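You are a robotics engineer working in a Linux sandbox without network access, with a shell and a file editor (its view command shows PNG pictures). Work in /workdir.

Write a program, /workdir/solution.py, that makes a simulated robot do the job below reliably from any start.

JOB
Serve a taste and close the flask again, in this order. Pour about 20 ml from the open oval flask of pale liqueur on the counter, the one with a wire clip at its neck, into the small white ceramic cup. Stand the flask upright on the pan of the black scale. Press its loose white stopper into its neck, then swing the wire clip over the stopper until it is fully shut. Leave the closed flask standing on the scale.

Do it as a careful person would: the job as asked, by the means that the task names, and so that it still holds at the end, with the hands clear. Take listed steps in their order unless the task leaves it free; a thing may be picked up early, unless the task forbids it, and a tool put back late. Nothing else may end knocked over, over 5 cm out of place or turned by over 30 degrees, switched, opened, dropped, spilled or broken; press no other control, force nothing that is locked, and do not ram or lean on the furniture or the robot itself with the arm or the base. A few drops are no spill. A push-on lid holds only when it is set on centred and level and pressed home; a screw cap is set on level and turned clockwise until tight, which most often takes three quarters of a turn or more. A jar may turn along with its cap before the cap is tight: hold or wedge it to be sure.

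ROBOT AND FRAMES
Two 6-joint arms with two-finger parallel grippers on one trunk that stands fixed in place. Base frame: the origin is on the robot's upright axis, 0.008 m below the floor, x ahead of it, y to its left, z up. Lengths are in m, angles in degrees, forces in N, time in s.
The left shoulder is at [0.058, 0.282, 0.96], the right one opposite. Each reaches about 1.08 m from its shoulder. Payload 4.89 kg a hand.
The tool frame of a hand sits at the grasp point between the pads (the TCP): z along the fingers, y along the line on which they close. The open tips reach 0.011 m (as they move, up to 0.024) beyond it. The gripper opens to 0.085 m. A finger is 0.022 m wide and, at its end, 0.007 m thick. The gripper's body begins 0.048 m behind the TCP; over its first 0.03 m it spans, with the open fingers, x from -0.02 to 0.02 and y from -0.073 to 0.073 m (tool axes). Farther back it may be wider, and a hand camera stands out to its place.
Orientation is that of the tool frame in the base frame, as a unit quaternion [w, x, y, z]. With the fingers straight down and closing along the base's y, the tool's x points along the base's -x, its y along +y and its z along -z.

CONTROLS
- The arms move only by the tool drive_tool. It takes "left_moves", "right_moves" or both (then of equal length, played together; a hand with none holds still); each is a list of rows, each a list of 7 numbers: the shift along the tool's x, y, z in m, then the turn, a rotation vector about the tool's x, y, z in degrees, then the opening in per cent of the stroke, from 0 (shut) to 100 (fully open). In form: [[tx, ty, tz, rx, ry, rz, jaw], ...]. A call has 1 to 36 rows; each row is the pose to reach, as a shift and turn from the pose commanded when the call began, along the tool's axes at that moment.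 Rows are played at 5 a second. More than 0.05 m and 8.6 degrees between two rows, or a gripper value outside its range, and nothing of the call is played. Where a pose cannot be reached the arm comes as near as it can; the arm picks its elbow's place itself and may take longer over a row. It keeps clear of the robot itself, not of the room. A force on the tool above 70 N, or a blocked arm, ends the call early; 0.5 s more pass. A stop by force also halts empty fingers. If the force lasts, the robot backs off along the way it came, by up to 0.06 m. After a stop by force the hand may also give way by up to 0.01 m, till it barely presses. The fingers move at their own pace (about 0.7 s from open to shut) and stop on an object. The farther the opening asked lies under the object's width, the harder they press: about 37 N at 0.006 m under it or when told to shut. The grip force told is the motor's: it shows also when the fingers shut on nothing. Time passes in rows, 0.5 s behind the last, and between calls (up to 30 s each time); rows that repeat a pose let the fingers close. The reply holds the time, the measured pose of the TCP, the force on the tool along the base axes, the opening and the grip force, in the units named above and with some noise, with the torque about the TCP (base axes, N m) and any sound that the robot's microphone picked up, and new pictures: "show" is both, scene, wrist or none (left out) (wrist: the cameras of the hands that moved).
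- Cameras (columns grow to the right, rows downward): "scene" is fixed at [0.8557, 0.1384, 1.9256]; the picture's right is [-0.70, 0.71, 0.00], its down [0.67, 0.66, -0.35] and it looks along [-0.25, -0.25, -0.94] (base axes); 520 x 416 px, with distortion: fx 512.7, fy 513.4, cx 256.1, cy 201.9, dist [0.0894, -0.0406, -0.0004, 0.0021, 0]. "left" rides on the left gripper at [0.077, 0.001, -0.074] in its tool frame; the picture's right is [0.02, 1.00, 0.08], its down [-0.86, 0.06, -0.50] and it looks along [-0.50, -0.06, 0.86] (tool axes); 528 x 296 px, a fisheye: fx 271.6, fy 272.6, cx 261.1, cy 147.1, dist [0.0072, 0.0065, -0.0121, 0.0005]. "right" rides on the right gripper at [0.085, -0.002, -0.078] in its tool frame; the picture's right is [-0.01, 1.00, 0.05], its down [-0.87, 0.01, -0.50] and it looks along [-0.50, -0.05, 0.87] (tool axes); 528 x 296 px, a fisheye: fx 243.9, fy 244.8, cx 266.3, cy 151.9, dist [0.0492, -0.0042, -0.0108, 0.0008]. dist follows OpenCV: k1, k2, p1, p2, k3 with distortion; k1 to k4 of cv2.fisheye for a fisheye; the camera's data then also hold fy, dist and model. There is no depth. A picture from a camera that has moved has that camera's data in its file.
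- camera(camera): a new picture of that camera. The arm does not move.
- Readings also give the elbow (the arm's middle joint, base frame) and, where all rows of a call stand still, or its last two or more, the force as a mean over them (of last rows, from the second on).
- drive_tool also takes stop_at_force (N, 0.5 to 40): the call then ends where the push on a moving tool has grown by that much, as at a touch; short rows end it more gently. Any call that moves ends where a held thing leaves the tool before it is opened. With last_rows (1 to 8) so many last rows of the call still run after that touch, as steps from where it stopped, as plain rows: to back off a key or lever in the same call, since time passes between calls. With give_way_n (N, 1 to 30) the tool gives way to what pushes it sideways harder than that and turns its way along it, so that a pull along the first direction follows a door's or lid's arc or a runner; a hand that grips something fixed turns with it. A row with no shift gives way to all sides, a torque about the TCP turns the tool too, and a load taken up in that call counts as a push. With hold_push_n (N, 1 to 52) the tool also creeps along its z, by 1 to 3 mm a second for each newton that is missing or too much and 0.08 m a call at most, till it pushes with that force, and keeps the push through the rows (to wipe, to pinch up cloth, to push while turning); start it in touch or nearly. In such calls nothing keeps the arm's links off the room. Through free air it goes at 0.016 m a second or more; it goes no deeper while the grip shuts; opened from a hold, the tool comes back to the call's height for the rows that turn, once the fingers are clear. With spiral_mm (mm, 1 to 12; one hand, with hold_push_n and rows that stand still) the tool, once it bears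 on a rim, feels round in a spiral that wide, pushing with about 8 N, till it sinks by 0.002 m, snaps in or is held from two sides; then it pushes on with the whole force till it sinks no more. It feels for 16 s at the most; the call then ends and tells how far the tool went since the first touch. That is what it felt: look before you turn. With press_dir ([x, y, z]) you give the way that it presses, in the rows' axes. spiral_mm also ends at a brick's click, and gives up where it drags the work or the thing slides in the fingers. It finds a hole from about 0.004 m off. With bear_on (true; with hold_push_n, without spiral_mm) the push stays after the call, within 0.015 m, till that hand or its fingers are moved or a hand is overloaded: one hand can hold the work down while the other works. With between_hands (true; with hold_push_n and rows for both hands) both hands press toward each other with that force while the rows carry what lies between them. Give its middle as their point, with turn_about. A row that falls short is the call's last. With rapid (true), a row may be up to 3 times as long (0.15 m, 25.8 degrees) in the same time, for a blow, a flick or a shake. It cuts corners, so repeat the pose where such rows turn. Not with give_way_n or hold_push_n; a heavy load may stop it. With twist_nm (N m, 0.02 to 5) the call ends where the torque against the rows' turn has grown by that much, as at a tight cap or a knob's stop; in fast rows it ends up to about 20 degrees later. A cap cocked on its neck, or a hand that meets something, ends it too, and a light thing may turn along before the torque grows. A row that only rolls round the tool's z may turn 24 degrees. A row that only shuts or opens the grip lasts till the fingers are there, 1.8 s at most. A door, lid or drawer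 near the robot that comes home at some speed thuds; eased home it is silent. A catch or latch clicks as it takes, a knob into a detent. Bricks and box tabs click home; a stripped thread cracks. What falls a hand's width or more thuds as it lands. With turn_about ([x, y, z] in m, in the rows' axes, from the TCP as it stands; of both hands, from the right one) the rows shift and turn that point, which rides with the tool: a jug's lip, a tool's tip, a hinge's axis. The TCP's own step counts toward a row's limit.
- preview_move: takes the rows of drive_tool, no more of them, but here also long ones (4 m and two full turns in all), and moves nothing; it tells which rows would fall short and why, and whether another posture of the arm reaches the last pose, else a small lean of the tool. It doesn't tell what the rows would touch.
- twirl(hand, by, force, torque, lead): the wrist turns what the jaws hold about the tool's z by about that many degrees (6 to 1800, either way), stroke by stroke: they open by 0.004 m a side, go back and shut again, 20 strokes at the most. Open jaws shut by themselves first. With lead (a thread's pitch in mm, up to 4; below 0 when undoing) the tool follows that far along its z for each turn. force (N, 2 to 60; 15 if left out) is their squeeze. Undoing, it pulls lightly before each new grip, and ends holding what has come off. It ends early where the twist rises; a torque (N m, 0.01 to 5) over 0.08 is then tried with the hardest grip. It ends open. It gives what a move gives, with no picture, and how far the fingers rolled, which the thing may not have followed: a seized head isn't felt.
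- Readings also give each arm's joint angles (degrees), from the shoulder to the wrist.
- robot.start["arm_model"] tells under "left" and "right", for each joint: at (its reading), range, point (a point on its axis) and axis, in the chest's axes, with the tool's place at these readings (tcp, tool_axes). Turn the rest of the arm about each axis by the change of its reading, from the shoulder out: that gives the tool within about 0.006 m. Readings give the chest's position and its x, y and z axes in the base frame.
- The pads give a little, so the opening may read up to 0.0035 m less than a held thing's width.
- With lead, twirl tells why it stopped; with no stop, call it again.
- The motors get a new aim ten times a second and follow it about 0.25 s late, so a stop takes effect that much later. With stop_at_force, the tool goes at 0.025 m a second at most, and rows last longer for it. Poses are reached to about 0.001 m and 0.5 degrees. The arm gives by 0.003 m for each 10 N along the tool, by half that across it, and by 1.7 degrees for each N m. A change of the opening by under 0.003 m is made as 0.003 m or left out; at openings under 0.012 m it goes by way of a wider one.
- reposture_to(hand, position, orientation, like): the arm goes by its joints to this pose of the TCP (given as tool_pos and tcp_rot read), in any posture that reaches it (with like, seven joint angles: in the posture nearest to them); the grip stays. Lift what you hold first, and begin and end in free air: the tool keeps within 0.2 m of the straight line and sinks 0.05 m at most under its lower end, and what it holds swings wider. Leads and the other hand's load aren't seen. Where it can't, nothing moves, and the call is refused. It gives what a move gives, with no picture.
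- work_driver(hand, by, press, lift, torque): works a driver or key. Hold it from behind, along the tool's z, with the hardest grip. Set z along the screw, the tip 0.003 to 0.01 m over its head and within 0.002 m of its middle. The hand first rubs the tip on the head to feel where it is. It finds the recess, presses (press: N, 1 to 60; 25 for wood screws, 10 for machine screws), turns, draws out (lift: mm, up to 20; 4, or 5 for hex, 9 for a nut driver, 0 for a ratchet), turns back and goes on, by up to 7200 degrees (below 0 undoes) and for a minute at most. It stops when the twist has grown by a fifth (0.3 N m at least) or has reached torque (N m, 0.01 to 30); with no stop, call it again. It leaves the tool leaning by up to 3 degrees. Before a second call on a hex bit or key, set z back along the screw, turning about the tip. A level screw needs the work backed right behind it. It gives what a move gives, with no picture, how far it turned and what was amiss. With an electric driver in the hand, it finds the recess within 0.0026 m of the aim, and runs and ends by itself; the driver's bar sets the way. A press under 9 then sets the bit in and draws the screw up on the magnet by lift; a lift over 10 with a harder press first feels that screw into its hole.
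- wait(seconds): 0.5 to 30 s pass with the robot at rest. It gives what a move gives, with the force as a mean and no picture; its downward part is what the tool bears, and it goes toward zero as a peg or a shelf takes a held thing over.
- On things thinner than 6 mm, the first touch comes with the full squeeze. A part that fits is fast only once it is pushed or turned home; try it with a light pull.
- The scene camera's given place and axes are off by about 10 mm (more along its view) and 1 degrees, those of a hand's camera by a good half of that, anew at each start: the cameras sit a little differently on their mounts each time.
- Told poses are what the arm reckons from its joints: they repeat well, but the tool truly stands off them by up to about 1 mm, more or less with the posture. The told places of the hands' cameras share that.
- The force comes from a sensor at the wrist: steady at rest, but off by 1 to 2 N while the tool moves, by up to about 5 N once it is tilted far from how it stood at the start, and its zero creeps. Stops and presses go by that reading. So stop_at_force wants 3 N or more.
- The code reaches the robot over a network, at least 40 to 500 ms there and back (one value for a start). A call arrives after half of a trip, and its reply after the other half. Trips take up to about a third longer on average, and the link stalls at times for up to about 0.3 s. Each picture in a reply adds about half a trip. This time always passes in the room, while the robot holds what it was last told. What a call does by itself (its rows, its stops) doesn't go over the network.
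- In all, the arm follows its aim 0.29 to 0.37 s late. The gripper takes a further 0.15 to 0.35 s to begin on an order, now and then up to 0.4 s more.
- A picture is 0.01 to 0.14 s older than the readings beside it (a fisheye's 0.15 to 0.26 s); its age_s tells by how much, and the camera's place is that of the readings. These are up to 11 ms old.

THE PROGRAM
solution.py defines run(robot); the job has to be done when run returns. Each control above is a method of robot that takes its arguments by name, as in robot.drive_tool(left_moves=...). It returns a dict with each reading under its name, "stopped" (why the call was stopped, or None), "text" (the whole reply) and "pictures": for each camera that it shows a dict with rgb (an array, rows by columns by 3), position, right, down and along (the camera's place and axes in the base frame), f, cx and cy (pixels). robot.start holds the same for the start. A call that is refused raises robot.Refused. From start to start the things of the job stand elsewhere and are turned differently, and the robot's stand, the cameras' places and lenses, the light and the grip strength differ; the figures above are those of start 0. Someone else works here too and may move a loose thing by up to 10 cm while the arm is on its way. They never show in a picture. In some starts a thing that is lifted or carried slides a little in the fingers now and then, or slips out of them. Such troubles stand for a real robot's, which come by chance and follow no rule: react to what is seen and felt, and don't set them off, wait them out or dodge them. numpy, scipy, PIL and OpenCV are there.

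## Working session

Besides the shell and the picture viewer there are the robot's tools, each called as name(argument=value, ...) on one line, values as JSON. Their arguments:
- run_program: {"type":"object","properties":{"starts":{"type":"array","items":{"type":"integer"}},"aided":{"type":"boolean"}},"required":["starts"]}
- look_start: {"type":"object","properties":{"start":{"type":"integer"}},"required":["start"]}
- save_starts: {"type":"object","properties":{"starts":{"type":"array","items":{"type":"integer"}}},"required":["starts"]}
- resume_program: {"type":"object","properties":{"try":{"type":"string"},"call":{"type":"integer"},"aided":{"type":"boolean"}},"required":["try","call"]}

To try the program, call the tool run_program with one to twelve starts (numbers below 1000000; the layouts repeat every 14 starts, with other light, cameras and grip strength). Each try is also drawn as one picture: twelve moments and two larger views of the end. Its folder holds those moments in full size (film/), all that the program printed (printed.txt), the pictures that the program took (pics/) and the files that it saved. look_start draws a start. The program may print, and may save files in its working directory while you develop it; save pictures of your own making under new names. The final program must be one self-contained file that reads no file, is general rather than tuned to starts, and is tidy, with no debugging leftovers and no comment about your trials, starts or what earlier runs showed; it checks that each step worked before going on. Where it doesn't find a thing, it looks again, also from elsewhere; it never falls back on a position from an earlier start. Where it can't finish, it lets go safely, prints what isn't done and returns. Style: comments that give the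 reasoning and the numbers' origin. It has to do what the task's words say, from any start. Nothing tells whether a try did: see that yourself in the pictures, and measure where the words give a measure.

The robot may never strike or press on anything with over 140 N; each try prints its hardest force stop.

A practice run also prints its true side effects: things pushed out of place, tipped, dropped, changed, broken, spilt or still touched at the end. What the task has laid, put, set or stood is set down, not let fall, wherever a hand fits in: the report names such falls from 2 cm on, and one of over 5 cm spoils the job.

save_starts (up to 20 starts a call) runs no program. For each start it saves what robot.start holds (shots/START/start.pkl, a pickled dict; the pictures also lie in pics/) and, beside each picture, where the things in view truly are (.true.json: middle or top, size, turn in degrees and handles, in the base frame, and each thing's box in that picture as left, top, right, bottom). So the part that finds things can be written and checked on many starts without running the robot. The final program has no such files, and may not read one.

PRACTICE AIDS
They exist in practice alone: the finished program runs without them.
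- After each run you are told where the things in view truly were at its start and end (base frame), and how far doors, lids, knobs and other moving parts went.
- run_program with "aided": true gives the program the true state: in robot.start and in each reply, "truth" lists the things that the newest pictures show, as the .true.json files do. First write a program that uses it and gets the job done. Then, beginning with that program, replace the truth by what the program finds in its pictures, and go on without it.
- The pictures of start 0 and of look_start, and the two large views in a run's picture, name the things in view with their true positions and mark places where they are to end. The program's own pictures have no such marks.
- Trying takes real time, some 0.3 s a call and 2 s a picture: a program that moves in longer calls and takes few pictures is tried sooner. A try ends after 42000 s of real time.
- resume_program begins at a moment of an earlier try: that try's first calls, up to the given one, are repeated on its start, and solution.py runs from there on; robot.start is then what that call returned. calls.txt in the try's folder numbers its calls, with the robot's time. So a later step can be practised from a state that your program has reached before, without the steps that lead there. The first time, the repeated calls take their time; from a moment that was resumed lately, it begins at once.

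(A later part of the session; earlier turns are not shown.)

```bash
cd /workdir && cat src/30_view.py src/40_things.py
```

```text
# ------------------------------------------------------------------------------------ pictures

# The part of the counter that either arm can reach, and a kitchen counter's usual height.
AREA_X, AREA_Y, USUAL_HEIGHT = (0.42, 1.14), (-0.7, 0.7), 0.85


def level_grid(height, step, xs=AREA_X, ys=AREA_Y):
    """Points of a level plane, rows along x and columns along y."""
    x, y = np.meshgrid(np.arange(*xs, step), np.arange(*ys, step), indexing="ij")
    return np.stack([x, y, np.full_like(x, height)], axis=-1).astype(np.float32)


def sample(image, pixels):
    """The image's values at any array of pixels, 0 outside."""
    flat = np.asarray(pixels, np.float32).reshape(-1, 2)
    rows = np.resize(flat, (len(flat) // 1024 + 1, 1024, 2))     # remap wants a 2-D table
    values = cv2.remap(image, rows, None, cv2.INTER_LINEAR).reshape(-1, *image.shape[2:])
    return values[:len(flat)].reshape(np.shape(pixels)[:-1] + image.shape[2:])


class Camera:
    """What is learnt of a camera: the error of its told pose, and how it shows the wood."""

    def __init__(self, doubt):
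        self.doubt = np.repeat(doubt, 3)         # how far its told place and axes may be off
        self.error = np.eye(4)
        self.wood_blue = self.wood_green = self.wood_shade = 0.0


class View:
    """A picture with its lens and its camera's pose (axes: right, down, along)."""

    def __init__(self, camera, picture, robot_spheres):
        self.camera = camera
        self.told = make_pose(picture["position"])
        self.told[:3, :3] = np.column_stack([picture[k] for k in ("right", "down", "along")])
        self.focal = np.array([picture["f"], picture.get("fy", picture["f"])])
        self.middle = np.array([picture["cx"], picture["cy"]])
        self.lens = np.append(picture.get("dist", []), np.zeros(5))[:5]
        self.fisheye = picture.get("model") == "fisheye"
        self.rgb = np.asarray(picture["rgb"], np.float32)
        # As logarithms, so that exposure and colour cast only add a constant. The 8 calms noise.
        self.shade = np.log(self.rgb.mean(axis=2) + 8)
        self.green, self.blue = (np.log((self.rgb[..., k] + 8) / (self.rgb[..., 0] + 8))
                                 for k in (1, 2))
        rays = self.own_rays(np.indices(self.shade.shape)[::-1].transpose(1, 2, 0))
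        self.clear = np.ones(self.shade.shape, np.float32)       # 0 where the robot is in the way
        for *centre, radius in placed(np.linalg.inv(self.pose), robot_spheres):
            distance = np.linalg.norm(centre)
            if distance > radius + 0.02:
                self.clear[rays @ centre > math.sqrt(distance ** 2 - (radius + 0.002) ** 2)] = 0

    @property
    def pose(self):
        return self.told @ self.camera.error

    @property
    def place(self):
        return self.pose[:3, 3]

    @property
    def pale(self):
        """0 on wood, about 0.5 on the liqueur, 1 on white and black, more on blue."""
        return (self.blue - self.camera.wood_blue) / 0.5

    @property
    def light(self):
        """0 on wood, above 0 on white, below -0.7 on black."""
        return self.shade - self.camera.wood_shade

    def radius_at(self, angle):
        """How far from the middle, in focal lengths, a ray at this angle to the axis shows."""
        if self.fisheye:
            return angle * np.polyval([*self.lens[3::-1], 1], np.minimum(angle, 1.4) ** 2)
        tangent = np.tan(np.minimum(angle, 1.4))
        return tangent * np.polyval([*self.lens[[4, 1, 0]], 1], np.minimum(tangent, 0.9) ** 2)

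    def skew(self, flat):
        """OpenCV's tangential distortion, which a fisheye lacks."""
        p = np.zeros(2) if self.fisheye else self.lens[[3, 2]]
        return 2 * flat * (flat @ p)[..., None] + p * (flat ** 2).sum(axis=-1, keepdims=True)

    def pixels(self, points):
        own = apply(np.linalg.inv(self.pose), points)
        off = np.hypot(own[..., 0], own[..., 1]) + 1e-9
        flat = own[..., :2] * (self.radius_at(np.arctan2(off, own[..., 2])) / off)[..., None]
        return (flat if self.fisheye else flat + self.skew(flat)) * self.focal + self.middle

    def own_rays(self, pixels):
        """Unit rays through pixels, along the camera's own axes."""
        flat = (pixels - self.middle) / self.focal
        flat = flat - self.skew(flat)
        table = np.linspace(0, 1.4, 400)
        angle = np.interp(np.linalg.norm(flat, axis=-1), self.radius_at(table), table)[..., None]
        return np.concatenate([unit(flat) * np.sin(angle), np.cos(angle)], axis=-1)

    def at(self, image, points):
        return sample(image, self.pixels(points))


def counter_marks(view, height):
    """Grain, seams and print on the counter, found in the picture as redrawn from straight
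    above, where they look alike from all cameras."""
    step = 0.0015
    pixels = view.pixels(level_grid(height, step))
    grain = sample(view.shade - cv2.GaussianBlur(view.shade, (0, 0), 8), pixels)
    clear = cv2.erode((sample(view.clear, pixels) > 0.99).astype(np.uint8), np.ones((11, 11)))
    marks, looks = cv2.SIFT_create(2500, enable_precise_upscale=True).detectAndCompute(
        (128 + 127 * np.tanh(6 * grain)).astype(np.uint8), clear)
    places = np.array([(AREA_X[0] + step * mark.pt[1], AREA_Y[0] + step * mark.pt[0], height)
                       for mark in marks]).reshape(-1, 3)
    # Cloth, scale and other blue or black things stand some mm above the counter.
    bare = view.at(cv2.dilate(view.pale, np.ones((7, 7))), places) < 1.15
    return SimpleNamespace(places=places, looks=looks, bare=bare,
                           rays=view.own_rays(view.pixels(places)))


def shared_marks(views, height, within):
    """For each mark seen in two views: their numbers, its two rays, and whether it lies bare."""
    marks = [counter_marks(view, height) for view in views]
    shared = []
    for (i, one), (j, two) in itertools.combinations(enumerate(marks), 2):
        if min(len(one.places), len(two.places)) < 2:
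            continue
        near = (cdist(one.places, two.places) < 0.08).astype(np.uint8)
        for found in cv2.BFMatcher().knnMatch(one.looks, two.looks, k=2, mask=near):
            if len(found) == 2 and found[0].distance < 0.75 * found[1].distance:
                a, b = found[0].queryIdx, found[0].trainIdx
                if math.dist(one.places[a], two.places[b]) < within:
                    shared.append(((i, j), (one.rays[a], two.rays[b]), one.bare[a] & two.bare[b]))
    if len(shared) < 100:
        raise Trouble("the counter is not seen well enough to measure from")
    return [np.array(column) for column in zip(*shared)]


def calibrate(views, cameras):
    """Learn the cameras' errors and colours from these views; return the counter's height.

    A told camera pose is up to 15 mm off, too much for a stopper. The arm's poses are good to
    1 mm, so the right corrections are those with which the rays to each mark meet, and those
    to bare marks meet in one level plane."""
    spots = level_grid(USUAL_HEIGHT, 0.02, (0.55, 1.0), (-0.5, 0.5))     # mostly bare wood
    for camera in cameras:
        colours = np.vstack([view.at(np.dstack([view.blue, view.green, view.shade]),
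                                     spots[view.at(view.clear, spots) == 1])
                             for view in views if view.camera is camera])
        camera.wood_blue, camera.wood_green, camera.wood_shade = np.median(colours, axis=0)

    def misses(unknowns, numbers, rays, bare, noise):
        for camera, error in zip(cameras, unknowns[1:].reshape(-1, 6)):
            camera.error = make_pose(*(error * camera.doubt).reshape(2, 3))
        poses = np.array([view.pose for view in views])[numbers]
        eyes, ways = poses[..., :3, 3], np.einsum("nkij,nkj->nki", poses[..., :3, :3], rays)
        ranges = (USUAL_HEIGHT + unknowns[0] / 100 - eyes[..., 2]) / ways[..., 2]
        hits = eyes + ranges[..., None] * ways
        miss = (hits[:, 0] - hits[:, 1]) / np.linalg.norm(ranges, axis=1, keepdims=True) / noise
        # Across the plane of both rays a miss counts at any height, the other way only if bare.
        across = unit(np.cross(eyes[:, 0] - eyes[:, 1], ways.sum(axis=1)))
        other = np.cross(across, unit(ways.sum(axis=1)))
        both = np.append((miss * across).sum(axis=1), (miss * other).sum(axis=1)[bare])
        return np.append(both / np.sqrt(1 + both ** 2), unknowns[1:])    # wrong pairs count 1

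    unknowns = np.zeros(1 + 6 * len(cameras))    # the height in cm, then errors as shares of doubt
    for within, noises in ((0.06, (0.03, 0.01, 0.003)), (0.012, (0.003, 0.0015))):   # in radians
        shared = shared_marks(views, USUAL_HEIGHT + unknowns[0] / 100, within)
        for noise in noises:
            unknowns = least_squares(misses, unknowns, args=(*shared, noise), max_nfev=12).x
    misses(unknowns, *shared, 1.0)
    return USUAL_HEIGHT + unknowns[0] / 100


# -------------------------------------------------------------------------------------- things

def ring(z, half_x, half_y=None):
    """A closed level ellipse round the upright axis."""
    t = np.linspace(0, 2 * np.pi, 33)
    return np.column_stack([half_x * np.cos(t), (half_y or half_x) * np.sin(t), 0 * t + z])


def slab(z, half_x, half_y, corner):
    """A level rectangle with round corners."""
    points = ring(z, corner)
    return points + np.where(points >= 0, 1, -1) * (half_x - corner, half_y - corner, 0)


class Shape:
    """Convex bodies, whose outlines are edges in any picture, thin lines that show besides, and
    spheres that cover it all. The origin is the middle of its foot. `angle` is how far the
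    flask's clip or the stopper is from upright."""

    def __init__(self, name, bodies, lines, spheres, angle=0):
        self.name, self.spheres, self.angle = name, np.array(spheres), angle
        parts = [np.vstack(body) for body in bodies] + lines
        self.points = np.vstack(parts)
        numbers = np.split(np.arange(len(self.points)), np.cumsum([len(p) for p in parts])[:-1])
        self.bodies, self.lines = numbers[:len(bodies)], numbers[len(bodies):]

    def strokes(self, points, view):
        """Spots 2 or 3 px apart on outlines and lines, each between two of the placed points.

        Gives their two numbers, the share of the way between them, and whether it's a line."""
        rays = points - view.place
        axes = np.linalg.svd(rays.mean(axis=0)[None])[2]
        flat = (rays @ axes[1:].T / (rays @ axes[0])[:, None]).astype(np.float32)
        hulls = [body[cv2.convexHull(flat[body], returnPoints=False)[:, 0]] for body in self.bodies]
        outlines = [(np.append(hull, hull[0]), False) for hull in hulls]
        spots = []
        for line, thin in outlines + [(line, True) for line in self.lines]:
            steps = np.linalg.norm(np.diff(view.pixels(points[line]), axis=0), axis=1)
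            way = np.append(0, np.cumsum(steps))
            at = np.interp(np.arange(0, way[-1], 2 if thin else 3), way, np.arange(len(line)))
            first = np.minimum(at.astype(int), len(line) - 2)
            spots.append((line[first], line[first + 1], at - first, np.full(len(at), thin)))
        return [np.concatenate(column) for column in zip(*spots)]


# Sizes as measured in close-ups; each thing's own size is fitted as a factor on them.
# The flask's x is its wide axis and the clip's hinge; the open clip stands out along -y.
FLASK_HEIGHT, LIP_RADIUS, FLASK_THICKNESS = 0.182, 0.0112, 0.0335
HINGE_HEIGHT, CLIP_REACH, CLIP_WIDTH = 0.156, 0.0405, 0.0334
CLIP_OPEN, CLIP_UP = 85, 15                      # from 15 degrees on, its bar is over the stopper
FLASK_BODY = [(0.008, 0.02, 0.012), (0.025, 0.0285, 0.0155), (0.045, 0.033, 0.016),   # z, half
              (0.065, 0.034, 0.016), (0.085, 0.0325, 0.0155), (0.105, 0.028, 0.0155),  # width, half
              (0.13, 0.014, 0.013)]                                                   # thickness
CUP_HEIGHT, CUP_RADIUS, CUP_WALL = 0.058, 0.025, 0.003
CUP_INSIDE = [(0.0043, 0.016), (0.012, 0.018), (0.03, 0.0205), (0.059, 0.0222)]       # z, radius
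STOPPER_HEIGHT, STOPPER_RADIUS, PLUG_LENGTH, HEAD_MIDDLE = 0.017, 0.012, 0.006, 0.012
STOPPER_BODY = [(0, 0.0075), (0.007, STOPPER_RADIUS), (STOPPER_HEIGHT, STOPPER_RADIUS)]  # z, radius
CLOSED_HEIGHT = FLASK_HEIGHT + STOPPER_HEIGHT - PLUG_LENGTH
SCALE_HEIGHT, SCALE_HALVES, PAN_SHIFT = 0.018, (0.109, 0.083), 0.0165


def clip_wire(angle):
    """The clip's four corners at this angle from upright (shut)."""
    bar = make_pose(rotation=angle * X)[:3, 2] * CLIP_REACH
    side = X * (CLIP_WIDTH / 2 - 0.0013)         # the wire is 2.6 mm thick
    return UP * HINGE_HEIGHT + np.array([side, side + bar, bar - side, -side])


def flask_shape(plugged, clip_angle=CLIP_OPEN):
    wire = clip_wire(clip_angle)
    bodies, lines = [[ring(*row) for row in FLASK_BODY]], [wire]
    spheres = [(side * (wide - thick), 0, z, thick + 0.002)
               for z, wide, thick in FLASK_BODY for side in (-1, 0, 1)]
    spheres += [(0, 0, z, LIP_RADIUS + 0.002) for z in (0.145, 0.16, 0.173)]
    spheres += [(*point, 0.008) for point in (*wire, *(wire[1:] + wire[:-1]) / 2)]
    if plugged:
        bodies.append([ring(z, STOPPER_RADIUS) for z in (FLASK_HEIGHT + 0.001, CLOSED_HEIGHT)])
        spheres.append((0, 0, FLASK_HEIGHT + 0.004, STOPPER_RADIUS + 0.002))
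    else:
        lines.append(ring(FLASK_HEIGHT - 0.001, LIP_RADIUS - 0.0015))
    return Shape("flask", bodies, lines, spheres, clip_angle)


def stopper_shape(tilt):
    """The stopper with its top tipped towards x, and its head's middle above the origin."""
    rings = np.array([apply(make_pose(rotation=Y * tilt), ring(z - HEAD_MIDDLE, radius))
                      for z, radius in STOPPER_BODY])
    middle = -rings[..., 2].min() * UP
    bodies = [rings + middle] * 2 + [rings[2:] + middle]         # the edge of its top shows less
    return Shape("stopper", bodies, [], [(*middle, STOPPER_RADIUS + 0.002)], tilt)


FLASK = flask_shape(plugged=False)
CUP = Shape("cup", [[ring(z, radius + CUP_WALL) for z, radius in CUP_INSIDE]],
            [ring(CUP_HEIGHT, CUP_RADIUS - CUP_WALL / 2)],
            [(0, 0, 0.025, CUP_RADIUS)] + [(*point, 0.006) for point in ring(0.053, 0.02)[::2]])
# The stopper can rest on its plug, on the edges of plug and head, on its side and on its top.
STOPPER, *TIPPED_STOPPERS = (stopper_shape(tilt) for tilt in (0, 49, 90, 180))
SCALE = Shape("scale", [[slab(z, *SCALE_HALVES, 0.019) for z in (0.012, 0.016)]], [],
              [(x, y, 0, SCALE_HEIGHT + 0.004) for x in np.linspace(-0.095, 0.095, 10)
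               for y in np.linspace(-0.07, 0.07, 8)])


class Thing:
    """A shape at a pose. After a fit, `support` (0 to 1) tells how clearly the pictures show it
    there. A few spots can match by chance, so `proof` also grows with the root of their number."""

    def __init__(self, shape, pose, size=1.0):
        self.shape, self.pose, self.size = shape, pose, size
        self.support = self.proof = 0.0

    @property
    def shows(self):
        """Where a thing is expected, less support will do than a search asks for."""
        return self.support > 0.6 * SIGNS[self.shape.name].least

    def spot(self, points):
        """Points of its shape in the base frame."""
        return apply(self.pose, np.asarray(points) * self.size)

    def spheres(self):
        return placed(self.pose, self.shape.spheres * self.size)

    def at(self, pose):
        return Thing(self.shape, pose, self.size)

    def changed(self, change):
        """Shifted and turned along its own axes (three numbers each), and grown by a share."""
        middle = make_pose(UP * self.shape.points[:, 2].mean())
        pose = self.pose @ middle @ make_pose(change[:3], change[3:6]) @ np.linalg.inv(middle)
        return Thing(self.shape, pose, self.size * (1 + change[6]))


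ACROSS = np.arange(-30, 30.1, 0.5)               # pixels across an expected edge or line


def evidence(thing, view, changes):
    """How much each place across the thing's edges and lines looks like one (0 to 1), and by
    how many pixels each of the changes moves these."""
    points = thing.spot(thing.shape.points)
    a, b, share, thin = thing.shape.strokes(points, view)

    def pixels(moved, ahead=0.0):
        return view.pixels(moved[a] + (moved[b] - moved[a]) * (share[:, None] + ahead))

    middles = pixels(points)
    normals = unit(pixels(points, 0.01) - middles) @ [[0, 1], [-1, 0]]
    moves = [((pixels(thing.changed(change / 20).spot(thing.shape.points)) - middles)
              * normals).sum(axis=1) * 20 for change in changes]
    across = middles[:, None] + ACROSS[:, None] * normals[:, None]
    values = sample(np.dstack([view.shade, 1.5 * view.blue]), across)
    values = ndimage.gaussian_filter1d(values, 1.0, axis=1)
    step = np.roll(values, 2, axis=1) - np.roll(values, -2, axis=1)
    before, after = (values - np.roll(values, by, axis=1) for by in (5, -5))
    contrast = np.where(thin[:, None], np.maximum((before * after).sum(axis=2), 0),
                        (step ** 2).sum(axis=2))
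    clear = ndimage.minimum_filter1d(sample(view.clear, across), 11, axis=1, mode="constant") > 0.99
    seen = clear[:, len(ACROSS) // 2]
    # Wood grain has a contrast of about 0.04, the liqueur against wood one of 0.2.
    return (clear * contrast / (contrast + 0.18 ** 2))[seen], np.transpose(moves)[seen]


def fit(thing, views, spans, rounds=(1, 0.4, 0.2)):
    """The thing, changed by up to about `spans` so that it lies best on the pictures' edges."""
    chance = np.random.default_rng(0)
    changes = np.diag(spans)[np.nonzero(spans)]
    so_far = np.zeros(len(changes))
    for reach in rounds:
        tables, moves = zip(*(evidence(thing, view, changes) for view in views))
        # A far view has few spots, but may be the only one to tell the distance from a near one.
        weights = np.concatenate([np.full(len(each), (len(each) + 20) ** -0.5) for each in tables])
        if len(weights) < 8:
            return thing.at(thing.pose)
        table, moves = np.vstack(tables).astype(np.float32), np.vstack(moves)
        table -= ndimage.uniform_filter1d(table, 33, axis=1)     # so that a busy ground counts 0
        # Try many changes at once, and go on trying round the best ones.
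        tries = chance.uniform(-reach, reach, (1200, len(changes)))
        for _ in range(7):
            columns = 2 * (tries @ moves.T - ACROSS[0])
            rows = np.broadcast_to(np.arange(len(table)), columns.shape)
            scores = sample(table, np.stack([columns, rows], axis=-1)) @ weights / weights.sum()
            # A change has its price, a tenth of a good fit's support for a whole span, so that
            # what the pictures can't tell stays as it was.
            order = np.argsort(0.04 * ((so_far + tries) ** 2).sum(axis=1) - scores)
            best = tries[order[:20]]
            spread = chance.normal(0, 0.25, (200, len(best))) @ (best - best.mean(axis=0))
            tries = np.vstack([best, best[:5].repeat(40, axis=0) + spread])
        so_far += best[:5].mean(axis=0)
        thing = thing.changed(best[:5].mean(axis=0) @ changes)
        thing.support, thing.proof = scores[order[0]], scores[order[0]] * weights.sum()
    return thing


def agreed(views, image_of, points, share):
    """What the views show at these places, as the value that this share of them stays under.

    It is 0 where fewer than three views see a place."""
    values = np.sort([np.where(view.at(view.clear, points) > 0.99, view.at(image_of(view), points),
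                               np.nan) for view in views], axis=0)
    count = np.isfinite(values).sum(axis=0)
    chosen = np.take_along_axis(values, (share * count).astype(int)[None], axis=0)[0]
    return np.where(count >= 3, chosen, 0).astype(np.float32)


# What gives a thing away in the level plane at some height, where all views agree on it: a disc
# that stands out from a ring round it. The flask is pale at its shoulder, the cup dark within a
# white rim, the stopper white and the scale black. Then the turns to try and the least support.
Sign = namedtuple("Sign", "shape height disc ring image_of share yaws least")
SIGNS = {
    "flask": Sign(FLASK, 0.115, 0.014, (0.028, 0.04), lambda v: v.pale.clip(0, 0.7), 0.15,
                  range(0, 360, 30), 0.22),
    "cup": Sign(CUP, CUP_HEIGHT, 0.018, (0.021, 0.026), lambda v: -v.light.clip(-0.5, 0.3), 0.5,
                [0], 0.22),
    "stopper": Sign(STOPPER, STOPPER_HEIGHT, 0.01, (0.016, 0.025),
                    lambda v: v.pale.clip(0, 1) + v.light.clip(-1, 0.4), 0.4, [0], 0.36),
    "scale": Sign(SCALE, SCALE_HEIGHT, 0.08, (0.13, 0.16), lambda v: -v.light.clip(-1, -0.4), 0.5,
                  range(0, 180, 12), 0.34)}


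def search(shape, views, counter):
    """The thing of this shape, wherever it stands at that height, or None."""
    sign, step = SIGNS[shape.name], 0.0025
    grid = level_grid(counter + sign.height, step)
    reach = math.ceil(sign.ring[1] / step)
    radius = np.hypot(*np.mgrid[-reach:reach + 1, -reach:reach + 1]) * step
    disc, band = radius < sign.disc, (radius > sign.ring[0]) & (radius < sign.ring[1])
    score = cv2.filter2D(agreed(views, sign.image_of, grid, sign.share), -1,
                         disc / disc.sum() - band / band.sum())
    peaks = np.flatnonzero((score == ndimage.maximum_filter(score, reach)) & (score > score.max() / 2))
    slack, swing = 0.006 + sign.disc / 5, 0.6 * max(np.diff(sign.yaws), default=0)
    found = [fit(Thing(shape, make_pose((*grid.reshape(-1, 3)[peak, :2], counter), UP * yaw)), views,
                 (slack, slack, 0, 0, 0, swing, 0), rounds=(1,))
             for peak in sorted(peaks, key=lambda k: -score.flat[k])[:5] for yaw in sign.yaws]
    found = [fit(thing, views, (slack, slack, 0, 0, 0, swing, 0.04))
             for thing in sorted(found, key=lambda thing: -thing.support)[:3]]
    found = [thing for thing in found if thing.support > sign.least and abs(thing.size - 1) < 0.12]
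    return max(found, key=lambda thing: thing.support, default=None)


def other_things(views, counter, known):
    """Spheres where something else stands on the counter.

    No view sees wood through such a place. That also holds just above a flat cloth or card, so
    two views have to see it against something other than those."""
    def no_wood(points):                         # white, yellow and black are 0.15 to 0.3 greener
        return agreed(views, lambda view: view.green - view.camera.wood_green, points, 0.15) > 0.08

    step = 0.01
    solid = flat = ndimage.binary_dilation(no_wood(level_grid(counter, step)), np.ones((3, 3)))
    tops = np.zeros(flat.shape)
    for height in np.arange(0.02, 0.25, 0.02):
        grid, unexplained = level_grid(counter + height, step), 0
        solid = ndimage.binary_dilation(solid) & no_wood(grid)
        for view in views:
            behind = grid + (grid - view.place) * height / (view.place[2] - counter - height)
            on_flat = sample(np.float32(flat), (behind - grid[0, 0])[..., 1::-1] / step)
            unexplained += (1 - on_flat) * view.at(view.clear, grid)
        tops[solid & (unexplained >= 2)] = height
    tops *= ndimage.binary_opening(tops > 0.03, np.ones((2, 2)))         # specks are chance
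    # Nearer to the robot than all known things lies the floor, whose colour misleads.
    known = np.vstack([thing.spheres() for thing in known])[:, :2]
    columns = [(place, top) for place, top in zip(level_grid(counter, step).reshape(-1, 3), tops.flat)
               if top and place[0] > min(known[:, 0]) and cdist([place[:2]], known).min() > 0.03]
    # Thin tips such as a bottle's neck may not show, hence 3 cm more. One sphere in 2 cm is enough.
    places = [place + UP * height for place, top in columns
              for height in np.arange(top + 0.03, 0.02, -0.02)]
    places = np.unique(np.round(np.reshape(places, (-1, 3)) / 0.02), axis=0) * 0.02
    return np.insert(places, 3, 0.015, axis=1)


def lie_of(stopper, views):
    """The stopper in the rest and turn that fit these close views best."""
    lies = [Thing(shape, make_pose(stopper.pose[:3, 3], UP * yaw))
            for shape in (STOPPER, *TIPPED_STOPPERS)
            for yaw in range(0, 360, 30 if shape.angle % 180 else 360)]
    return max((fit(lie, views, (0.008, 0.008, 0, 0, 0, 30, 0)) for lie in lies),
               key=lambda lie: lie.support)


def pan_of(scale, views):
    """The pose of the pan's middle. The pan lies towards the end that has no display."""
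    ends = [np.mean(agreed(views, lambda v: v.light, scale.spot(
        ring(SCALE_HEIGHT, 0.008, 0.02) + X * end * 0.085), 0.5)) for end in (-1, 1)]
    return scale.pose @ make_pose(scale.size * np.array(
        [PAN_SHIFT if ends[0] > ends[1] else -PAN_SHIFT, 0, SCALE_HEIGHT]))


def wall_in_sight(cup, levels, eye, spheres):
    """Rings of points on the cup's inner wall, and which of them the rim and the spheres leave
    in sight from the eye."""
    points = cup.spot([ring(z, np.interp(z, *zip(*CUP_INSIDE))) for z in levels])
    rim, ways = cup.spot(UP * CUP_HEIGHT), unit(eye - points)
    crossing = points + ways * ((rim - points)[..., 2:] / ways[..., 2:])
    in_sight = np.linalg.norm(crossing - rim, axis=-1) < (CUP_RADIUS - 2 * CUP_WALL) * cup.size
    return points, in_sight & unblocked(eye, points, spheres)


def millilitres(cup, view, spheres):
    """How much the cup holds, from where the pool meets the far wall, or None if that's hidden.

    The pool is darker than the wall, and shows from 3 ml on. A millimetre of level is 1.2 ml."""
    step, band = 0.00025, 8                      # the wall is compared 2 mm over and under a level
    levels = np.arange(CUP_INSIDE[0][0], CUP_HEIGHT - 0.012, step)
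    points, in_sight = wall_in_sight(cup, levels, view.place, spheres)
    in_sight &= view.at(view.clear, points) > 0.99
    colour = view.at(view.rgb[..., 0] + view.rgb[..., 2], points)
    hidden = ~(in_sight[2 * band:] & in_sight[:-2 * band])
    enough = (~hidden).sum(axis=1) >= 4
    if enough.mean() < 0.4:
        return None
    over, under = np.ma.array(colour[2 * band:], mask=hidden), colour[:-2 * band]
    # Medians round the wall, since the stream and its splashes hide parts of it.
    fall = np.ma.median(over - under, axis=1).filled(0) * enough
    edge = np.argmax(ndimage.gaussian_filter1d(fall, 3))
    radii = np.interp(levels[:edge + band], *zip(*CUP_INSIDE))
    volume = float((np.pi * radii ** 2).sum() * step * cup.size ** 3 * 1e6)
    # Across a pool's edge the light falls by 0.24 or more, on an empty wall by 0.12 at most.
    return volume if volume > 3 and fall[edge] > 0.18 * np.ma.median(over[edge]) else 0.0
```

```bash
cd /workdir && cat src/50_room.py
```

```text
# ------------------------------------------------------------------------ looking and travelling

# Poses (x, y, z, yaw, pitch) of the right hand for the first look round; the left mirrors them.
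# They stay 0.1 m above the flask, and turn the hand widely, which the calibration needs.
SURVEY = [(0.58, -0.22, 1.17, 200, 108), (0.8, -0.27, 1.17, 250, 110), (0.64, 0.0, 1.17, 165, 100),
          (0.76, -0.1, 1.15, 90, 50), (0.62, -0.22, 1.15, 50, 35)]
ASIDE = (0.42, -0.38, 1.22, 180, 90)
AMPLE = 0.03                                     # a margin beyond which more is no better
Lookout = namedtuple("Lookout", "pose flipped eye margin")


class Room:
    """What is known of the counter and the things on it, and how a hand gets about there."""

    def __init__(self, robot):
        self.robot, readings = robot, {**robot.start, "sounds so far": ""}
        self.left, self.right = self.arms = [Arm(robot, s, readings) for s in ("left", "right")]
        self.cameras = {"left": Camera((0.006, 0.6)), "right": Camera((0.006, 0.6)),
                        "scene": Camera((0.011, 1.0))}
        self.mounts = {}                         # each hand's camera in its tool frame
        self.counter = USUAL_HEIGHT
        self.things = {}                         # by name; what a hand carries is not among them
        self.missing = set()                     # names of those that have to be found anew
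        self.pan_on_scale = np.eye(4)
        self.clutter = NOTHING
        self.ground = set()                      # places that are known to be on the counter

    def other(self, arm):
        return self.right if arm is self.left else self.left

    @property
    def pan(self):
        return self.things["scale"].pose @ self.pan_on_scale

    def look(self, arm=None, behind=None):
        """A new picture from this hand's camera, or from the scene camera. What shows the arms
        is left out of it, except for an arm that is known to be `behind` what matters."""
        name = arm.side if arm else "scene"
        picture = self.robot.camera(camera=name)["pictures"][name]
        bare = np.vstack([each.spheres(load=NOTHING) for each in self.arms if each is not behind])
        return View(self.cameras[name], picture, bare)

    def looks(self, *arms):
        """Pictures from these hands' cameras and the scene's."""
        return [self.look(arm) for arm in (*arms, None)]

    def obstacles(self, *without):
        return np.vstack([thing.spheres() for name, thing in self.things.items()
                          if name not in without] + [NOTHING])

    def margins(self, arm, poses, flipped, obstacles, gap=None, load=None):
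        """The room that each tool pose leaves, up to the first that is out of reach.

        5 degrees at a joint count as 1 cm."""
        for pose in poses:
            joints = arm.solve(pose, flipped)
            if arm.leeway(joints) <= 0:
                yield -1.0
                return
            spheres = arm.spheres(joints, gap, load)
            own = spheres[:len(spheres) - len(arm.load if load is None else load)]
            barred = np.abs(arm.barred - joints).max(axis=1).min(initial=90) < 15
            # What is known only roughly bars a place of work, but not a way.
            yield min(AMPLE, 0.002 * arm.leeway(joints), gap_between(spheres, obstacles),
                      (own[:, 2] - own[:, 3]).min() - self.counter,
                      max(0.001, 0.005 + gap_between(spheres, self.clutter) - barred))

    def margin(self, *how):
        return min(self.margins(*how))

    def ways(self, arm, ends, flipped, obstacles, load):
        """Free ways between two tool poses, each as a merit and its rows: direct, over the top,
        and by way of home. A load goes calmly; the flask, with its many spheres, stays upright."""
        pace = CALM if len(load) else BRISK
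        links = [straight] if len(load) > 1 else [straight, arm.swing]
        routes = [ends]
        for via, height in itertools.product(([], [arm.home]), (0.12, 0.18, 0.24, 0.31)):
            first, last = (shifted(end, UP * max(0, self.counter + height - end[2, 3]))
                           for end in ends)
            routes.append([ends[0], first, *via, last, ends[1]])
        for route, link in itertools.product(routes, links):
            rows = [pose for a, b in zip(route, route[1:]) for pose in link(a, b, pace)]
            margins = np.array(list(self.margins(arm, rows, flipped, obstacles, None, load)))
            # It may begin a little too near something. A row with half the room counts four times.
            if margins.min() > np.clip(margins[0] - 0.001, -0.015, 0):
                yield -((AMPLE / margins.clip(0.001)) ** 2).sum(), rows

    def travel(self, arm, goal, flipped=None):
        """Move a hand through free air; its wrist changes posture only at home."""
        if flipped not in (None, arm.flipped):
            self.travel(arm, arm.home)
            arm.reposture(arm.home, flipped)
        if np.all(np.less(apart(arm.pose, goal), (0.003, 2))):
            return
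        obstacles = np.vstack([self.obstacles(), self.other(arm).spheres()])
        rows = best_of(self.ways(arm, [arm.pose, goal], arm.flipped, obstacles, arm.load))
        if rows is None:
            raise Trouble(f"the {arm.side} hand finds no free way")
        arm.follow(rows + [goal])
        if apart(arm.pose, goal)[0] > 0.006:
            arm.barred = np.vstack([arm.barred, arm.solve(goal, arm.flipped)])
            raise Trouble(f"the {arm.side} hand fell short of its aim")

    def withdraw(self, arm):
        """Take a hand home from wherever a trouble left it, first backing it out along its
        fingers and then rising, since things near it may not be where they were."""
        others = np.vstack([self.obstacles(), self.other(arm).spheres()])
        for step in (-0.08 * arm.pose[:3, 2], 0.1 * UP, 0.1 * UP):
            now, then = (gap_between(placed(make_pose(step * share), arm.spheres()), others)
                         for share in (0, 1))
            if arm.pose[2, 3] < self.counter + 0.27 and then > min(now, 0):
                arm.nudge(step, CALM)
        if arm.leeway(arm.solve(arm.pose, arm.flipped)) <= 0:    # no planned way begins at a limit
            arm.reposture(arm.home, arm.flipped)
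        self.travel(arm, arm.home)

    def lookouts(self, arm, target, distance, elevations, obstacles, postures):
        """Free poses from which this hand's camera looks straight at the target."""
        for flipped, elevation, yaw, roll in itertools.product(
                postures, elevations, range(0, 360, 20), range(0, 360, 45)):
            eye = backed(tool_pose(target, yaw, elevation), distance)
            pose = eye @ make_pose(rotation=UP * roll) @ np.linalg.inv(self.mounts[arm.side])
            margin = self.margin(arm, [pose], flipped, obstacles)
            if margin > 0.012 and pose[0, 3] > AREA_X[0]:
                yield Lookout(pose, flipped, eye[:3, 3], margin)

    def look_round(self, arm, target, count, closely=False):
        """Pictures of the target from sides that differ as much as this hand can manage.

        Unless it looks closely, the hand stays higher than the flask, wherever that may be."""
        distances, elevations, lowest = (((0.2, 0.26), (32, 48), 0.06) if closely
                                         else ((0.34, 0.44), (45, 65), 0.26))
        obstacles = np.vstack([self.obstacles(), self.other(arm).spheres()])
        choice = [lookout for distance in distances for lookout in self.lookouts(
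            arm, target, distance, elevations, obstacles, [arm.flipped])
            if lookout.pose[2, 3] > self.counter + lowest and lookout.margin > 0.02]
        views = [self.look()]
        while choice and len(views) <= count:
            eyes = [unit(view.place - target) for view in views]
            merits = [cdist([unit(each.eye - target)], eyes).min() - 2 * math.dist(each.eye, target)
                      + unblocked(each.eye, target + 0.02 * unit(each.eye - target), obstacles)
                      - apart(arm.pose, each.pose)[1] / 400 for each in choice]
            with suppress(Trouble):              # any other lookout will do as well
                self.travel(arm, choice.pop(int(np.argmax(merits))).pose)
                views.append(self.look(arm))
        self.travel(arm, arm.home)
        return views

    def survey(self):
        """Look at the counter from ten hand poses and the scene camera, and find everything."""
        def visit(arm, x, y, z, yaw, pitch):
            arm.move(tool_pose((x, y * arm.sign, z), yaw * arm.sign, pitch), BRISK)

        for arm in self.arms:
            visit(arm, *ASIDE)
        views = [self.look()]
        for arm in self.arms:
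            for numbers in SURVEY:
                visit(arm, *numbers)
                views.append(self.look(arm))
            self.mounts[arm.side] = np.linalg.inv(arm.pose) @ views[-1].told
            arm.move(arm.home, BRISK)
        self.counter = calibrate(views, list(self.cameras.values()))
        self.mounts = {side: told @ self.cameras[side].error for side, told in self.mounts.items()}
        self.missing = {name for name in SIGNS if not self.find(name, views)}
        self.find_missing(self.arms)
        self.clutter = other_things(views, self.counter, self.things.values())
        # Between and just behind the places where things stand there surely is counter.
        pairs = itertools.combinations([thing.pose[:2, 3] for thing in self.things.values()], 2)
        self.ground = {(*np.round((a + (b - a) * share + (behind, 0)) / 0.02) * 0.02, self.counter)
                       for a, b in pairs for share in (0, 0.33, 0.67, 1) for behind in (0.01, 0.08)}

    def find(self, name, views):
        """Search these pictures for a thing, on the counter and on the pan, and note it."""
        known = self.things.get(name, Thing(SIGNS[name].shape, np.eye(4)))
        heights = (0,) if name == "scale" else (0, SCALE_HEIGHT)
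        shape = known.shape if name == "flask" else SIGNS[name].shape
        found = [search(shape, views, self.counter + height) for height in heights]
        thing = best_of((thing.support, thing) for thing in found if thing)
        if not thing:
            return False
        if name == "scale":
            self.pan_on_scale = np.linalg.inv(thing.pose) @ pan_of(thing, views)
        # With its clip up, the flask looks alike from both sides: take the lesser turn.
        if name == "flask" and shape.angle < CLIP_UP and apart(known.pose, thing.pose)[1] > 90:
            thing.pose = thing.pose @ make_pose(rotation=UP * 180)
        self.things[name] = thing
        return True

    def find_missing(self, arms):
        """Look for each missing thing from several sides, with one hand after the other."""
        for name in sorted(self.missing):
            near = self.things[name].pose[:2, 3] if name in self.things else (np.mean(AREA_X), 0)
            views = []
            for height, arm in itertools.product((0.05, 0.12), arms):
                views += self.look_round(arm, np.array([*near, self.counter + height]), 4)
                if self.find(name, views):
                    self.missing.remove(name)
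                    break
            else:
                raise Trouble(f"the {name} is not to be found")

    def miss(self, name):
        self.missing.add(name)
        raise Trouble(f"the {name} is not where it was")

    def confirm(self, name, views):
        """See in these pictures that nobody has moved a thing, and note its place more closely."""
        known, turns = self.things[name], len(SIGNS[name].yaws) > 1
        seen = fit(known, views, (0.008, 0.008, 0, 0, 0, 6 * turns, 0))
        if not seen.shows or apart(known.pose, seen.pose)[0] > 0.008:
            self.miss(name)
        self.things[name] = seen
```

```bash
cd /workdir && cat src/60_plan.py
```

```text
# ------------------------------------------------------------------------------------ planning

# The flask is gripped across its thin side where it is widest. Steeper than 20 degrees, the
# hand's camera would meet the neck.
GRIP_HEIGHT, GRIP_PITCHES, GRIP_OPENING = 0.078, (18, 10, 2), 0.07
LIFT = 0.05
FIRST_TILT, LAST_TILT = 56, 112                  # even a brimful flask pours nothing at the first
STEEP = 60                                       # what the right hand's pitch can be all over the pan
STOPPER_OPENING = 0.044
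FLATTEST, STEEPEST = 30, 110                     # pitches at which hand and camera clear the counter
BODY_HOLD, LIP_HOLD = 0.1, 0.17                  # heights at which the left hand holds the flask
HOLD_OPENING = 0.06
FORK_GAP = 0.0273                                # clears the stopper, but not the clip's wires

Grip = namedtuple("Grip", "arm flipped flask width")         # the flask's pose is in the tool frame
Pour = namedtuple("Pour", "yaw lean")            # which way the flask tips, and how the hand slopes


def holding(grip, flask_pose):
    """The tool pose that brings the gripped flask to this pose."""
    return flask_pose @ np.linalg.inv(grip.flask.pose)


def approach(tool, share):
    """A pose on the slanting way to a grip. From its far end (1) the camera sees all the flask."""
    return shifted(backed(tool, 0.11 * share), UP * 0.045 * share)


def lifted(grip, flask_pose):
    return shifted(holding(grip, flask_pose), UP * LIFT)


def reaching_down(height, pitch):
    """The tool pose round an upright thing with the pads' lowest corners at this height."""
    return tool_pose((-0.002, 0, height), 0, pitch) @ make_pose((FINGER_WIDTH / 2, 0, -TIP))


def flask_grips(room, flask, by_neck=False):
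    """All ways to grip the flask. By its neck it can't pour, but can be reached from any side."""
    width = flask.size * (2 * LIP_RADIUS if by_neck else FLASK_THICKNESS)
    if by_neck:
        over_clip = HINGE_HEIGHT * flask.size + 0.0075
        holds = [make_pose(rotation=UP * way) @ reaching_down(over_clip, pitch)
                 for way in range(0, 360, 90) for pitch in (STEEP, FLATTEST)]
    else:
        holds = [tool_pose(UP * GRIP_HEIGHT * flask.size, way, pitch)
                 for way in (0, 180) for pitch in GRIP_PITCHES]
    return [Grip(arm, flipped, flask.at(np.linalg.inv(hold)), width)
            for arm, hold, flipped in itertools.product(room.arms, holds, (True, False))]


def grip_margin(room, grip, flask_pose):
    """The room for taking or leaving the flask at this pose; 0 where it is too little."""
    arm, obstacles = grip.arm, room.obstacles("flask")
    way = [approach(holding(grip, flask_pose), share) for share in np.linspace(0, 1, 5)]
    margin = room.margin(arm, way, grip.flipped, obstacles, GRIP_OPENING, NOTHING)
    if margin > 0.005:
        margin = min(margin, room.margin(arm, [lifted(grip, flask_pose)], grip.flipped, obstacles,
                                         grip.width, grip.flask.spheres()))
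    return margin if margin > 0.005 else 0.0


def can_carry(room, grip, start, goal):
    """Both poses may be in reach, and yet a joint's limit lie between them."""
    return any(room.ways(grip.arm, [start, goal], grip.flipped, room.obstacles("flask"),
                         grip.flask.spheres()))


def pour_pose(room, grip, pour, tilt):
    """The tool pose with the flask's lip over the cup, as low as flask and hand allow.

    The flask tips away from its clip, which so stays on top, and by `lean` away from the hand,
    which so stays clear of the counter."""
    cup, flask = room.things["cup"], grip.flask
    way = heading(90 - math.copysign(pour.lean, flask.pose[2, 0]))
    pose = make_pose(rotation=UP * (pour.yaw - yaw_of(way))) @ make_pose(
        rotation=np.cross(UP, way) * tilt)
    lip = apply(pose, (UP * FLASK_HEIGHT + way * LIP_RADIUS) * flask.size)
    rim = cup.spot(UP * CUP_HEIGHT)
    # Single drops fly on along the neck: the lower and the nearer the lip, the more the cup catches.
    tool = holding(grip, shifted(pose, rim - heading(pour.yaw) * 0.012 - lip))
    spheres = placed(tool, np.vstack([flask.spheres(), hand_spheres(FLASK_THICKNESS)]))
    beside = np.linalg.norm(spheres[:, :2] - rim[:2], axis=1) - spheres[:, 3] - CUP_RADIUS
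    floor = np.interp(beside, (-0.004, 0.02), (rim[2] + 0.001, room.counter + 0.012))
    spare = 0.001 * max(0, 76 - tilt)            # higher while it is far from pouring
    return shifted(tool, UP * ((floor + spheres[:, 3] - spheres[:, 2]).max() + spare))


def pour_start(room, grip, pour):
    """The tool pose with the flask upright, from which it is tipped about the grip."""
    pose = pour_pose(room, grip, pour, 0)
    pose[:3, 3] = pour_pose(room, grip, pour, FIRST_TILT)[:3, 3] + UP * LIFT
    return pose


def plan_pour(room, grip, start):
    """The roomiest way to pour at which the other hand sees the level, with its lookout.

    Like the other plans for a grip that sets out from `start`, it comes after its merit, which
    is 0 where there is none."""
    ways = []
    for lean, yaw in itertools.product((25, 12), range(0, 360, 10)):
        pour = Pour(yaw, lean)
        if grip.arm.leeway(grip.arm.solve(pour_pose(room, grip, pour, 90), grip.flipped)) <= 0:
            continue
        poses = [pour_pose(room, grip, pour, tilt) for tilt in np.linspace(FIRST_TILT, 104, 4)]
        poses += straight(poses[0], pour_start(room, grip, pour), (0.1, 30))
        margins = list(room.margins(grip.arm, poses, grip.flipped, room.obstacles("flask", "cup"),
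                                    grip.width, grip.flask.spheres()))
        if min(margins) > 0.003:
            ways.append((min(margins) + np.mean(margins) / 2 + lean / 1e4, pour, poses))
    best = (0.0, None)
    for merit, pour, poses in sorted(ways, key=lambda way: -way[0]):
        if merit > best[0] and can_carry(room, grip, start, pour_start(room, grip, pour)):
            sight, lookout = plan_watch(room, grip, pour, poses)
            if merit * sight > best[0]:
                best = (merit * sight, (pour, lookout))
    return best


def plan_watch(room, grip, pour, poses):
    """The other hand's best lookout on the cup's far wall, and how good it is (0 to 1)."""
    cup, watcher = room.things["cup"], room.other(grip.arm)
    pourer = [grip.arm.spheres(grip.arm.solve(pose, grip.flipped), FLASK_THICKNESS,
                               grip.flask.spheres()) for pose in poses]
    obstacles = np.vstack([room.obstacles("flask"), *pourer])
    target = cup.spot(UP * CUP_HEIGHT) - heading(pour.yaw) * 0.03        # the neck is to show too
    best = (0.0, 0.0, None)
    # From under 60 degrees the rim hides the level; from over 75 the wall shrinks to nothing.
    for distance in (0.19, 0.24, 0.32, 0.42):
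        for lookout in room.lookouts(watcher, target, distance, (52, 60, 68), obstacles, (False, True)):
            steep = math.degrees(math.asin(unit(lookout.eye - cup.spot(UP * 0.024))[2]))
            if not 60 < steep < 72:
                continue
            _, in_sight = wall_in_sight(cup, (0.012, 0.024), lookout.eye, np.vstack(pourer[1:4]))
            sight = min(1, in_sight.sum(axis=1).min() / 9) * min(1, lookout.margin / 0.02)
            merit = (sight + in_sight.mean() / 2 - distance - 0.05 * (lookout.flipped != watcher.flipped)
                     - apart(watcher.home, lookout.pose)[1] / 2000)
            if sight > 0.5 and merit > best[0]:
                best = (merit, sight, lookout)
        if best[1] == 1:
            break
    return best[1:]


class Closing:
    """The hands' poses for closing the standing flask.

    The left hand comes level along the clip's hinge; the right one comes steeply across it."""

    def __init__(self, room, flask):
        self.flask = flask
        wide = flask.pose[:3, 0]
        self.hinge = yaw_of(wide * np.sign(wide @ (flask.pose[:3, 3] - room.left.shoulder)))
        self.yaw = self.hinge + 90
        self.shutting = heading(yaw_of(wide) + 90)           # the way the clip's bar ends its swing
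        self.pushed = self.shutting @ heading(self.yaw) > 0  # or is it pulled from the far side?

    def hold(self, height):
        # With the finger tips, 12 mm short of the TCP: that leaves more room for the right hand.
        return backed(tool_pose(self.flask.spot(UP * height), self.hinge, 0), 0.012)

    def overlook(self):
        """Short of the mouth, where the camera sees it, the clip and the fingers from above."""
        place = self.flask.spot(UP * FLASK_HEIGHT) + UP * 0.068 - heading(self.yaw) * 0.04
        return tool_pose(place, self.yaw, STEEP)

    def seat(self, stopper_in_hand):
        """The tool pose with the stopper's plug just at the mouth."""
        mouth = make_pose(self.flask.spot(UP * FLASK_HEIGHT), UP * self.yaw)
        return mouth @ np.linalg.inv(stopper_in_hand)

    def pinch(self, angle):
        """The pads on the clip's corners. They grip the last 9 mm of its side wires."""
        wire = clip_wire(angle)
        middle = wire.mean(axis=0) + (wire[1] - wire[0]) * (0.5 - 0.0045 / CLIP_REACH)
        return backed(tool_pose(self.flask.spot(middle), self.yaw, STEEP), 0.014)

    def fork(self, beyond):
        """The fingers behind the clip's corners, this far past the neck's axis."""
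        pose = tool_pose(self.flask.spot(UP * CLOSED_HEIGHT) + self.shutting * beyond, self.yaw, 65)
        # They push with the front edge of their tips, or pull with their backs 4 mm above those.
        return pose @ make_pose((-0.011, 0, -0.022) if self.pushed else (0.011, 0, -0.02))

    def margin(self, room):
        """The least room that the two arms have for all this."""
        obstacles = room.obstacles("flask", "stopper")
        holds = [backed(self.hold(height), back)
                 for height in (BODY_HOLD, LIP_HOLD) for back in (0, 0.04, 0.08)]
        works = [self.pinch(CLIP_OPEN), self.fork(-0.02), self.fork(0.03),
                 shifted(self.fork(0), UP * 0.04)]
        return min(room.margin(room.left, holds, True, obstacles, 0.06, NOTHING),
                   room.margin(room.right, works, False, obstacles, 0.04, NOTHING))


def plan_stand(room, grip, start):
    """A pose on the pan that this grip reaches and where the flask can be closed.

    It is as near the pan's middle as the left arm's reach allows; 4 cm off, the foot is still
    1 cm inside the pan's edge."""
    middle = room.pan[:3, 3]
    outward = yaw_of(middle - room.left.shoulder)
    poses = []
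    for off, turn, way in itertools.product(np.arange(5) * 0.01, range(-20, 41, 5), (0, 180)):
        pose = make_pose(middle - heading(outward) * off, UP * (outward + turn + way))
        margin = min(grip_margin(room, grip, pose), 0.014)
        if margin:
            margin = min(margin, Closing(room, grip.flask.at(pose)).margin(room))
        if margin > 0.002:
            poses.append((margin * (1 - 9 * off - abs(turn) / 400), pose))
    for merit, pose in sorted(poses, key=lambda pair: -pair[0]):
        if can_carry(room, grip, start, lifted(grip, pose)):
            return merit, pose
    return 0.0, None


def plan_rest(purpose, room, grip, start):
    """A pose on the counter where this grip can leave the flask for one that suits the purpose."""
    poses = []
    for place, yaw in itertools.product(room.ground, range(0, 360, 20)):
        pose = make_pose(place, UP * yaw)
        beside = gap_between(grip.flask.at(pose).spheres(), room.obstacles("flask"))
        margin = beside > 0.03 and min(beside / 2, grip_margin(room, grip, pose))
        if margin:
            poses.append((margin * (1 - abs(place[1])), pose))
    choices = []
    for then in flask_grips(room, grip.flask):
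        merits = [margin * grip_margin(room, then, pose) for margin, pose in poses]
        if any(merits):
            pose = poses[np.argmax(merits)][1]
            reaches_pan = plan_stand(room, then, lifted(then, pose))[0] > 0
            choices.append((max(merits) * (1 + 99 * reaches_pan), pose, then))
    for merit, pose, then in sorted(choices, key=lambda choice: -choice[0]):
        if (can_carry(room, grip, start, lifted(grip, pose))
                and purpose(room, then, lifted(then, pose))[0]):
            return merit, pose
    return 0.0, None


def choose_grip(room, purpose):
    """The best grip on the standing flask: one that suits the purpose and then reaches the pan,
    else one that just suits it, else one that can move the flask to a handier place."""
    flask, rest = room.things["flask"], functools.partial(plan_rest, purpose)
    wishes = [(False, {purpose, plan_stand}), (False, {purpose}), (False, {rest})]
    if flask.shape is FLASK:                     # a plugged one would hang by its stopper
        wishes.append((True, {rest}))
    for by_neck, planners in wishes:
        rated = []
        for grip in flask_grips(room, flask, by_neck):
            merit = grip_margin(room, grip, flask.pose)
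            for planner in planners:
                merit = merit and merit * planner(room, grip, lifted(grip, flask.pose))[0]
            if merit:
                rated.append((merit, grip))
        if rated:
            return best_of(rated)
    raise Trouble("the flask can't be gripped as needed")


def stopper_grasps(shape):
    """Tool poses in the frame of a stopper that rests like this, each after its merit."""
    if shape is STOPPER:
        # The pads' lowest corners end just above the counter, so that they still hold the head
        # when it has slid by a centimetre. The flatter hand reaches farther.
        return [(0.02, reaching_down(0.0025, STEEP)), (0.0, reaching_down(0.0025, 45))]
    # With the very tips, which then clear the counter at any pitch. To right it, fingers that
    # point the way it is tipped have to get flatter, those from the other side steeper.
    return [(min(turn, shape.angle) / 1e3, backed(tool_pose(shape.spheres[0, :3], yaw, pitch), TIP - 0.001))
            for pitch in range(FLATTEST, STEEPEST + 1, 10)
            for yaw, turn in ((0, pitch - FLATTEST), (180, STEEPEST - pitch))]


def stopper_margin(room, arm, pose, *beneath):
    """A hand's room on its way to this pose by the stopper; 0 where it is too little."""
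    way = [backed(pose, back) for back in (0, 0.02, 0.04, 0.07)]
    margins = list(room.margins(arm, way, False, room.obstacles("stopper", *beneath),
                                STOPPER_OPENING, NOTHING))
    # The spheres round the finger tips are 2 mm too large.
    return 0.004 + min(margins) + np.mean(margins) if min(margins) > -0.002 else 0.0


def plan_stopper(room):
    """The hand that is to take the stopper, the stopper with its x turned that hand's way if it
    looks alike from all sides, and the tool pose in its frame.

    The left hand only fetches it from where the right one has no room."""
    stopper = room.things["stopper"]
    beneath = ["scale"] if stopper.pose[2, 3] > room.counter + SCALE_HEIGHT / 2 else []
    later = room.right.solve(Closing(room, room.things["flask"]).overlook(), False)
    yaws = [0] if stopper.shape.angle % 180 else range(0, 360, 10)
    for arm in (room.right, room.left):
        choices = []
        for (merit, grasp), yaw in itertools.product(stopper_grasps(stopper.shape), yaws):
            pose = stopper.pose @ make_pose(rotation=UP * yaw)
            margin = stopper_margin(room, arm, pose @ grasp, *beneath)
            if margin:                           # better with little roll on the way to the flask
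                roll = 0 if later is None else abs(arm.solve(pose @ grasp, False) - later)[5]
                choices.append((merit + margin - roll / 8e3, (arm, stopper.at(pose), grasp)))
        if choices:
            return best_of(choices)
    raise Trouble("neither hand has room at the stopper")


def plan_laying(room, arm, stopper):
    """A place near by where the right hand has room to take the stopper again, and the tool pose
    that sets it down there as upright as can be. From within 30 degrees of a rest it falls into
    that by itself."""
    def tool_at(place, yaw, pitch):
        return tool_pose(place + UP * HEAD_MIDDLE, yaw, pitch) @ make_pose(-stopper.spheres()[0, :3])

    def room_at(hand, *where):
        return stopper_margin(room, hand, shifted(tool_at(*where), UP * 0.01))

    pitch = best_of((tool_pose(UP, 0, pitch)[2, :3] @ stopper.pose[:3, 2], pitch)
                    for pitch in range(FLATTEST, STEEPEST + 1))
    yaws, choices = range(0, 360, 30), []
    for place in room.ground:
        margin, yaw = max((room_at(arm, place, yaw, pitch), yaw) for yaw in yaws)
        if margin:
            again = np.mean([room_at(room.right, place, yaw, STEEP) for yaw in yaws])
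            beside = min(gap_between(np.array([[*place, STOPPER_RADIUS]]), room.obstacles()), 0.07)
            merit = margin + 3 * again + beside - math.dist(place, arm.pose[:3, 3]) / 10
            choices.append((merit, (place, tool_at(place, yaw, pitch))))
    if not choices:
        raise Trouble("there is no room to set the stopper down")
    return best_of(choices)
```

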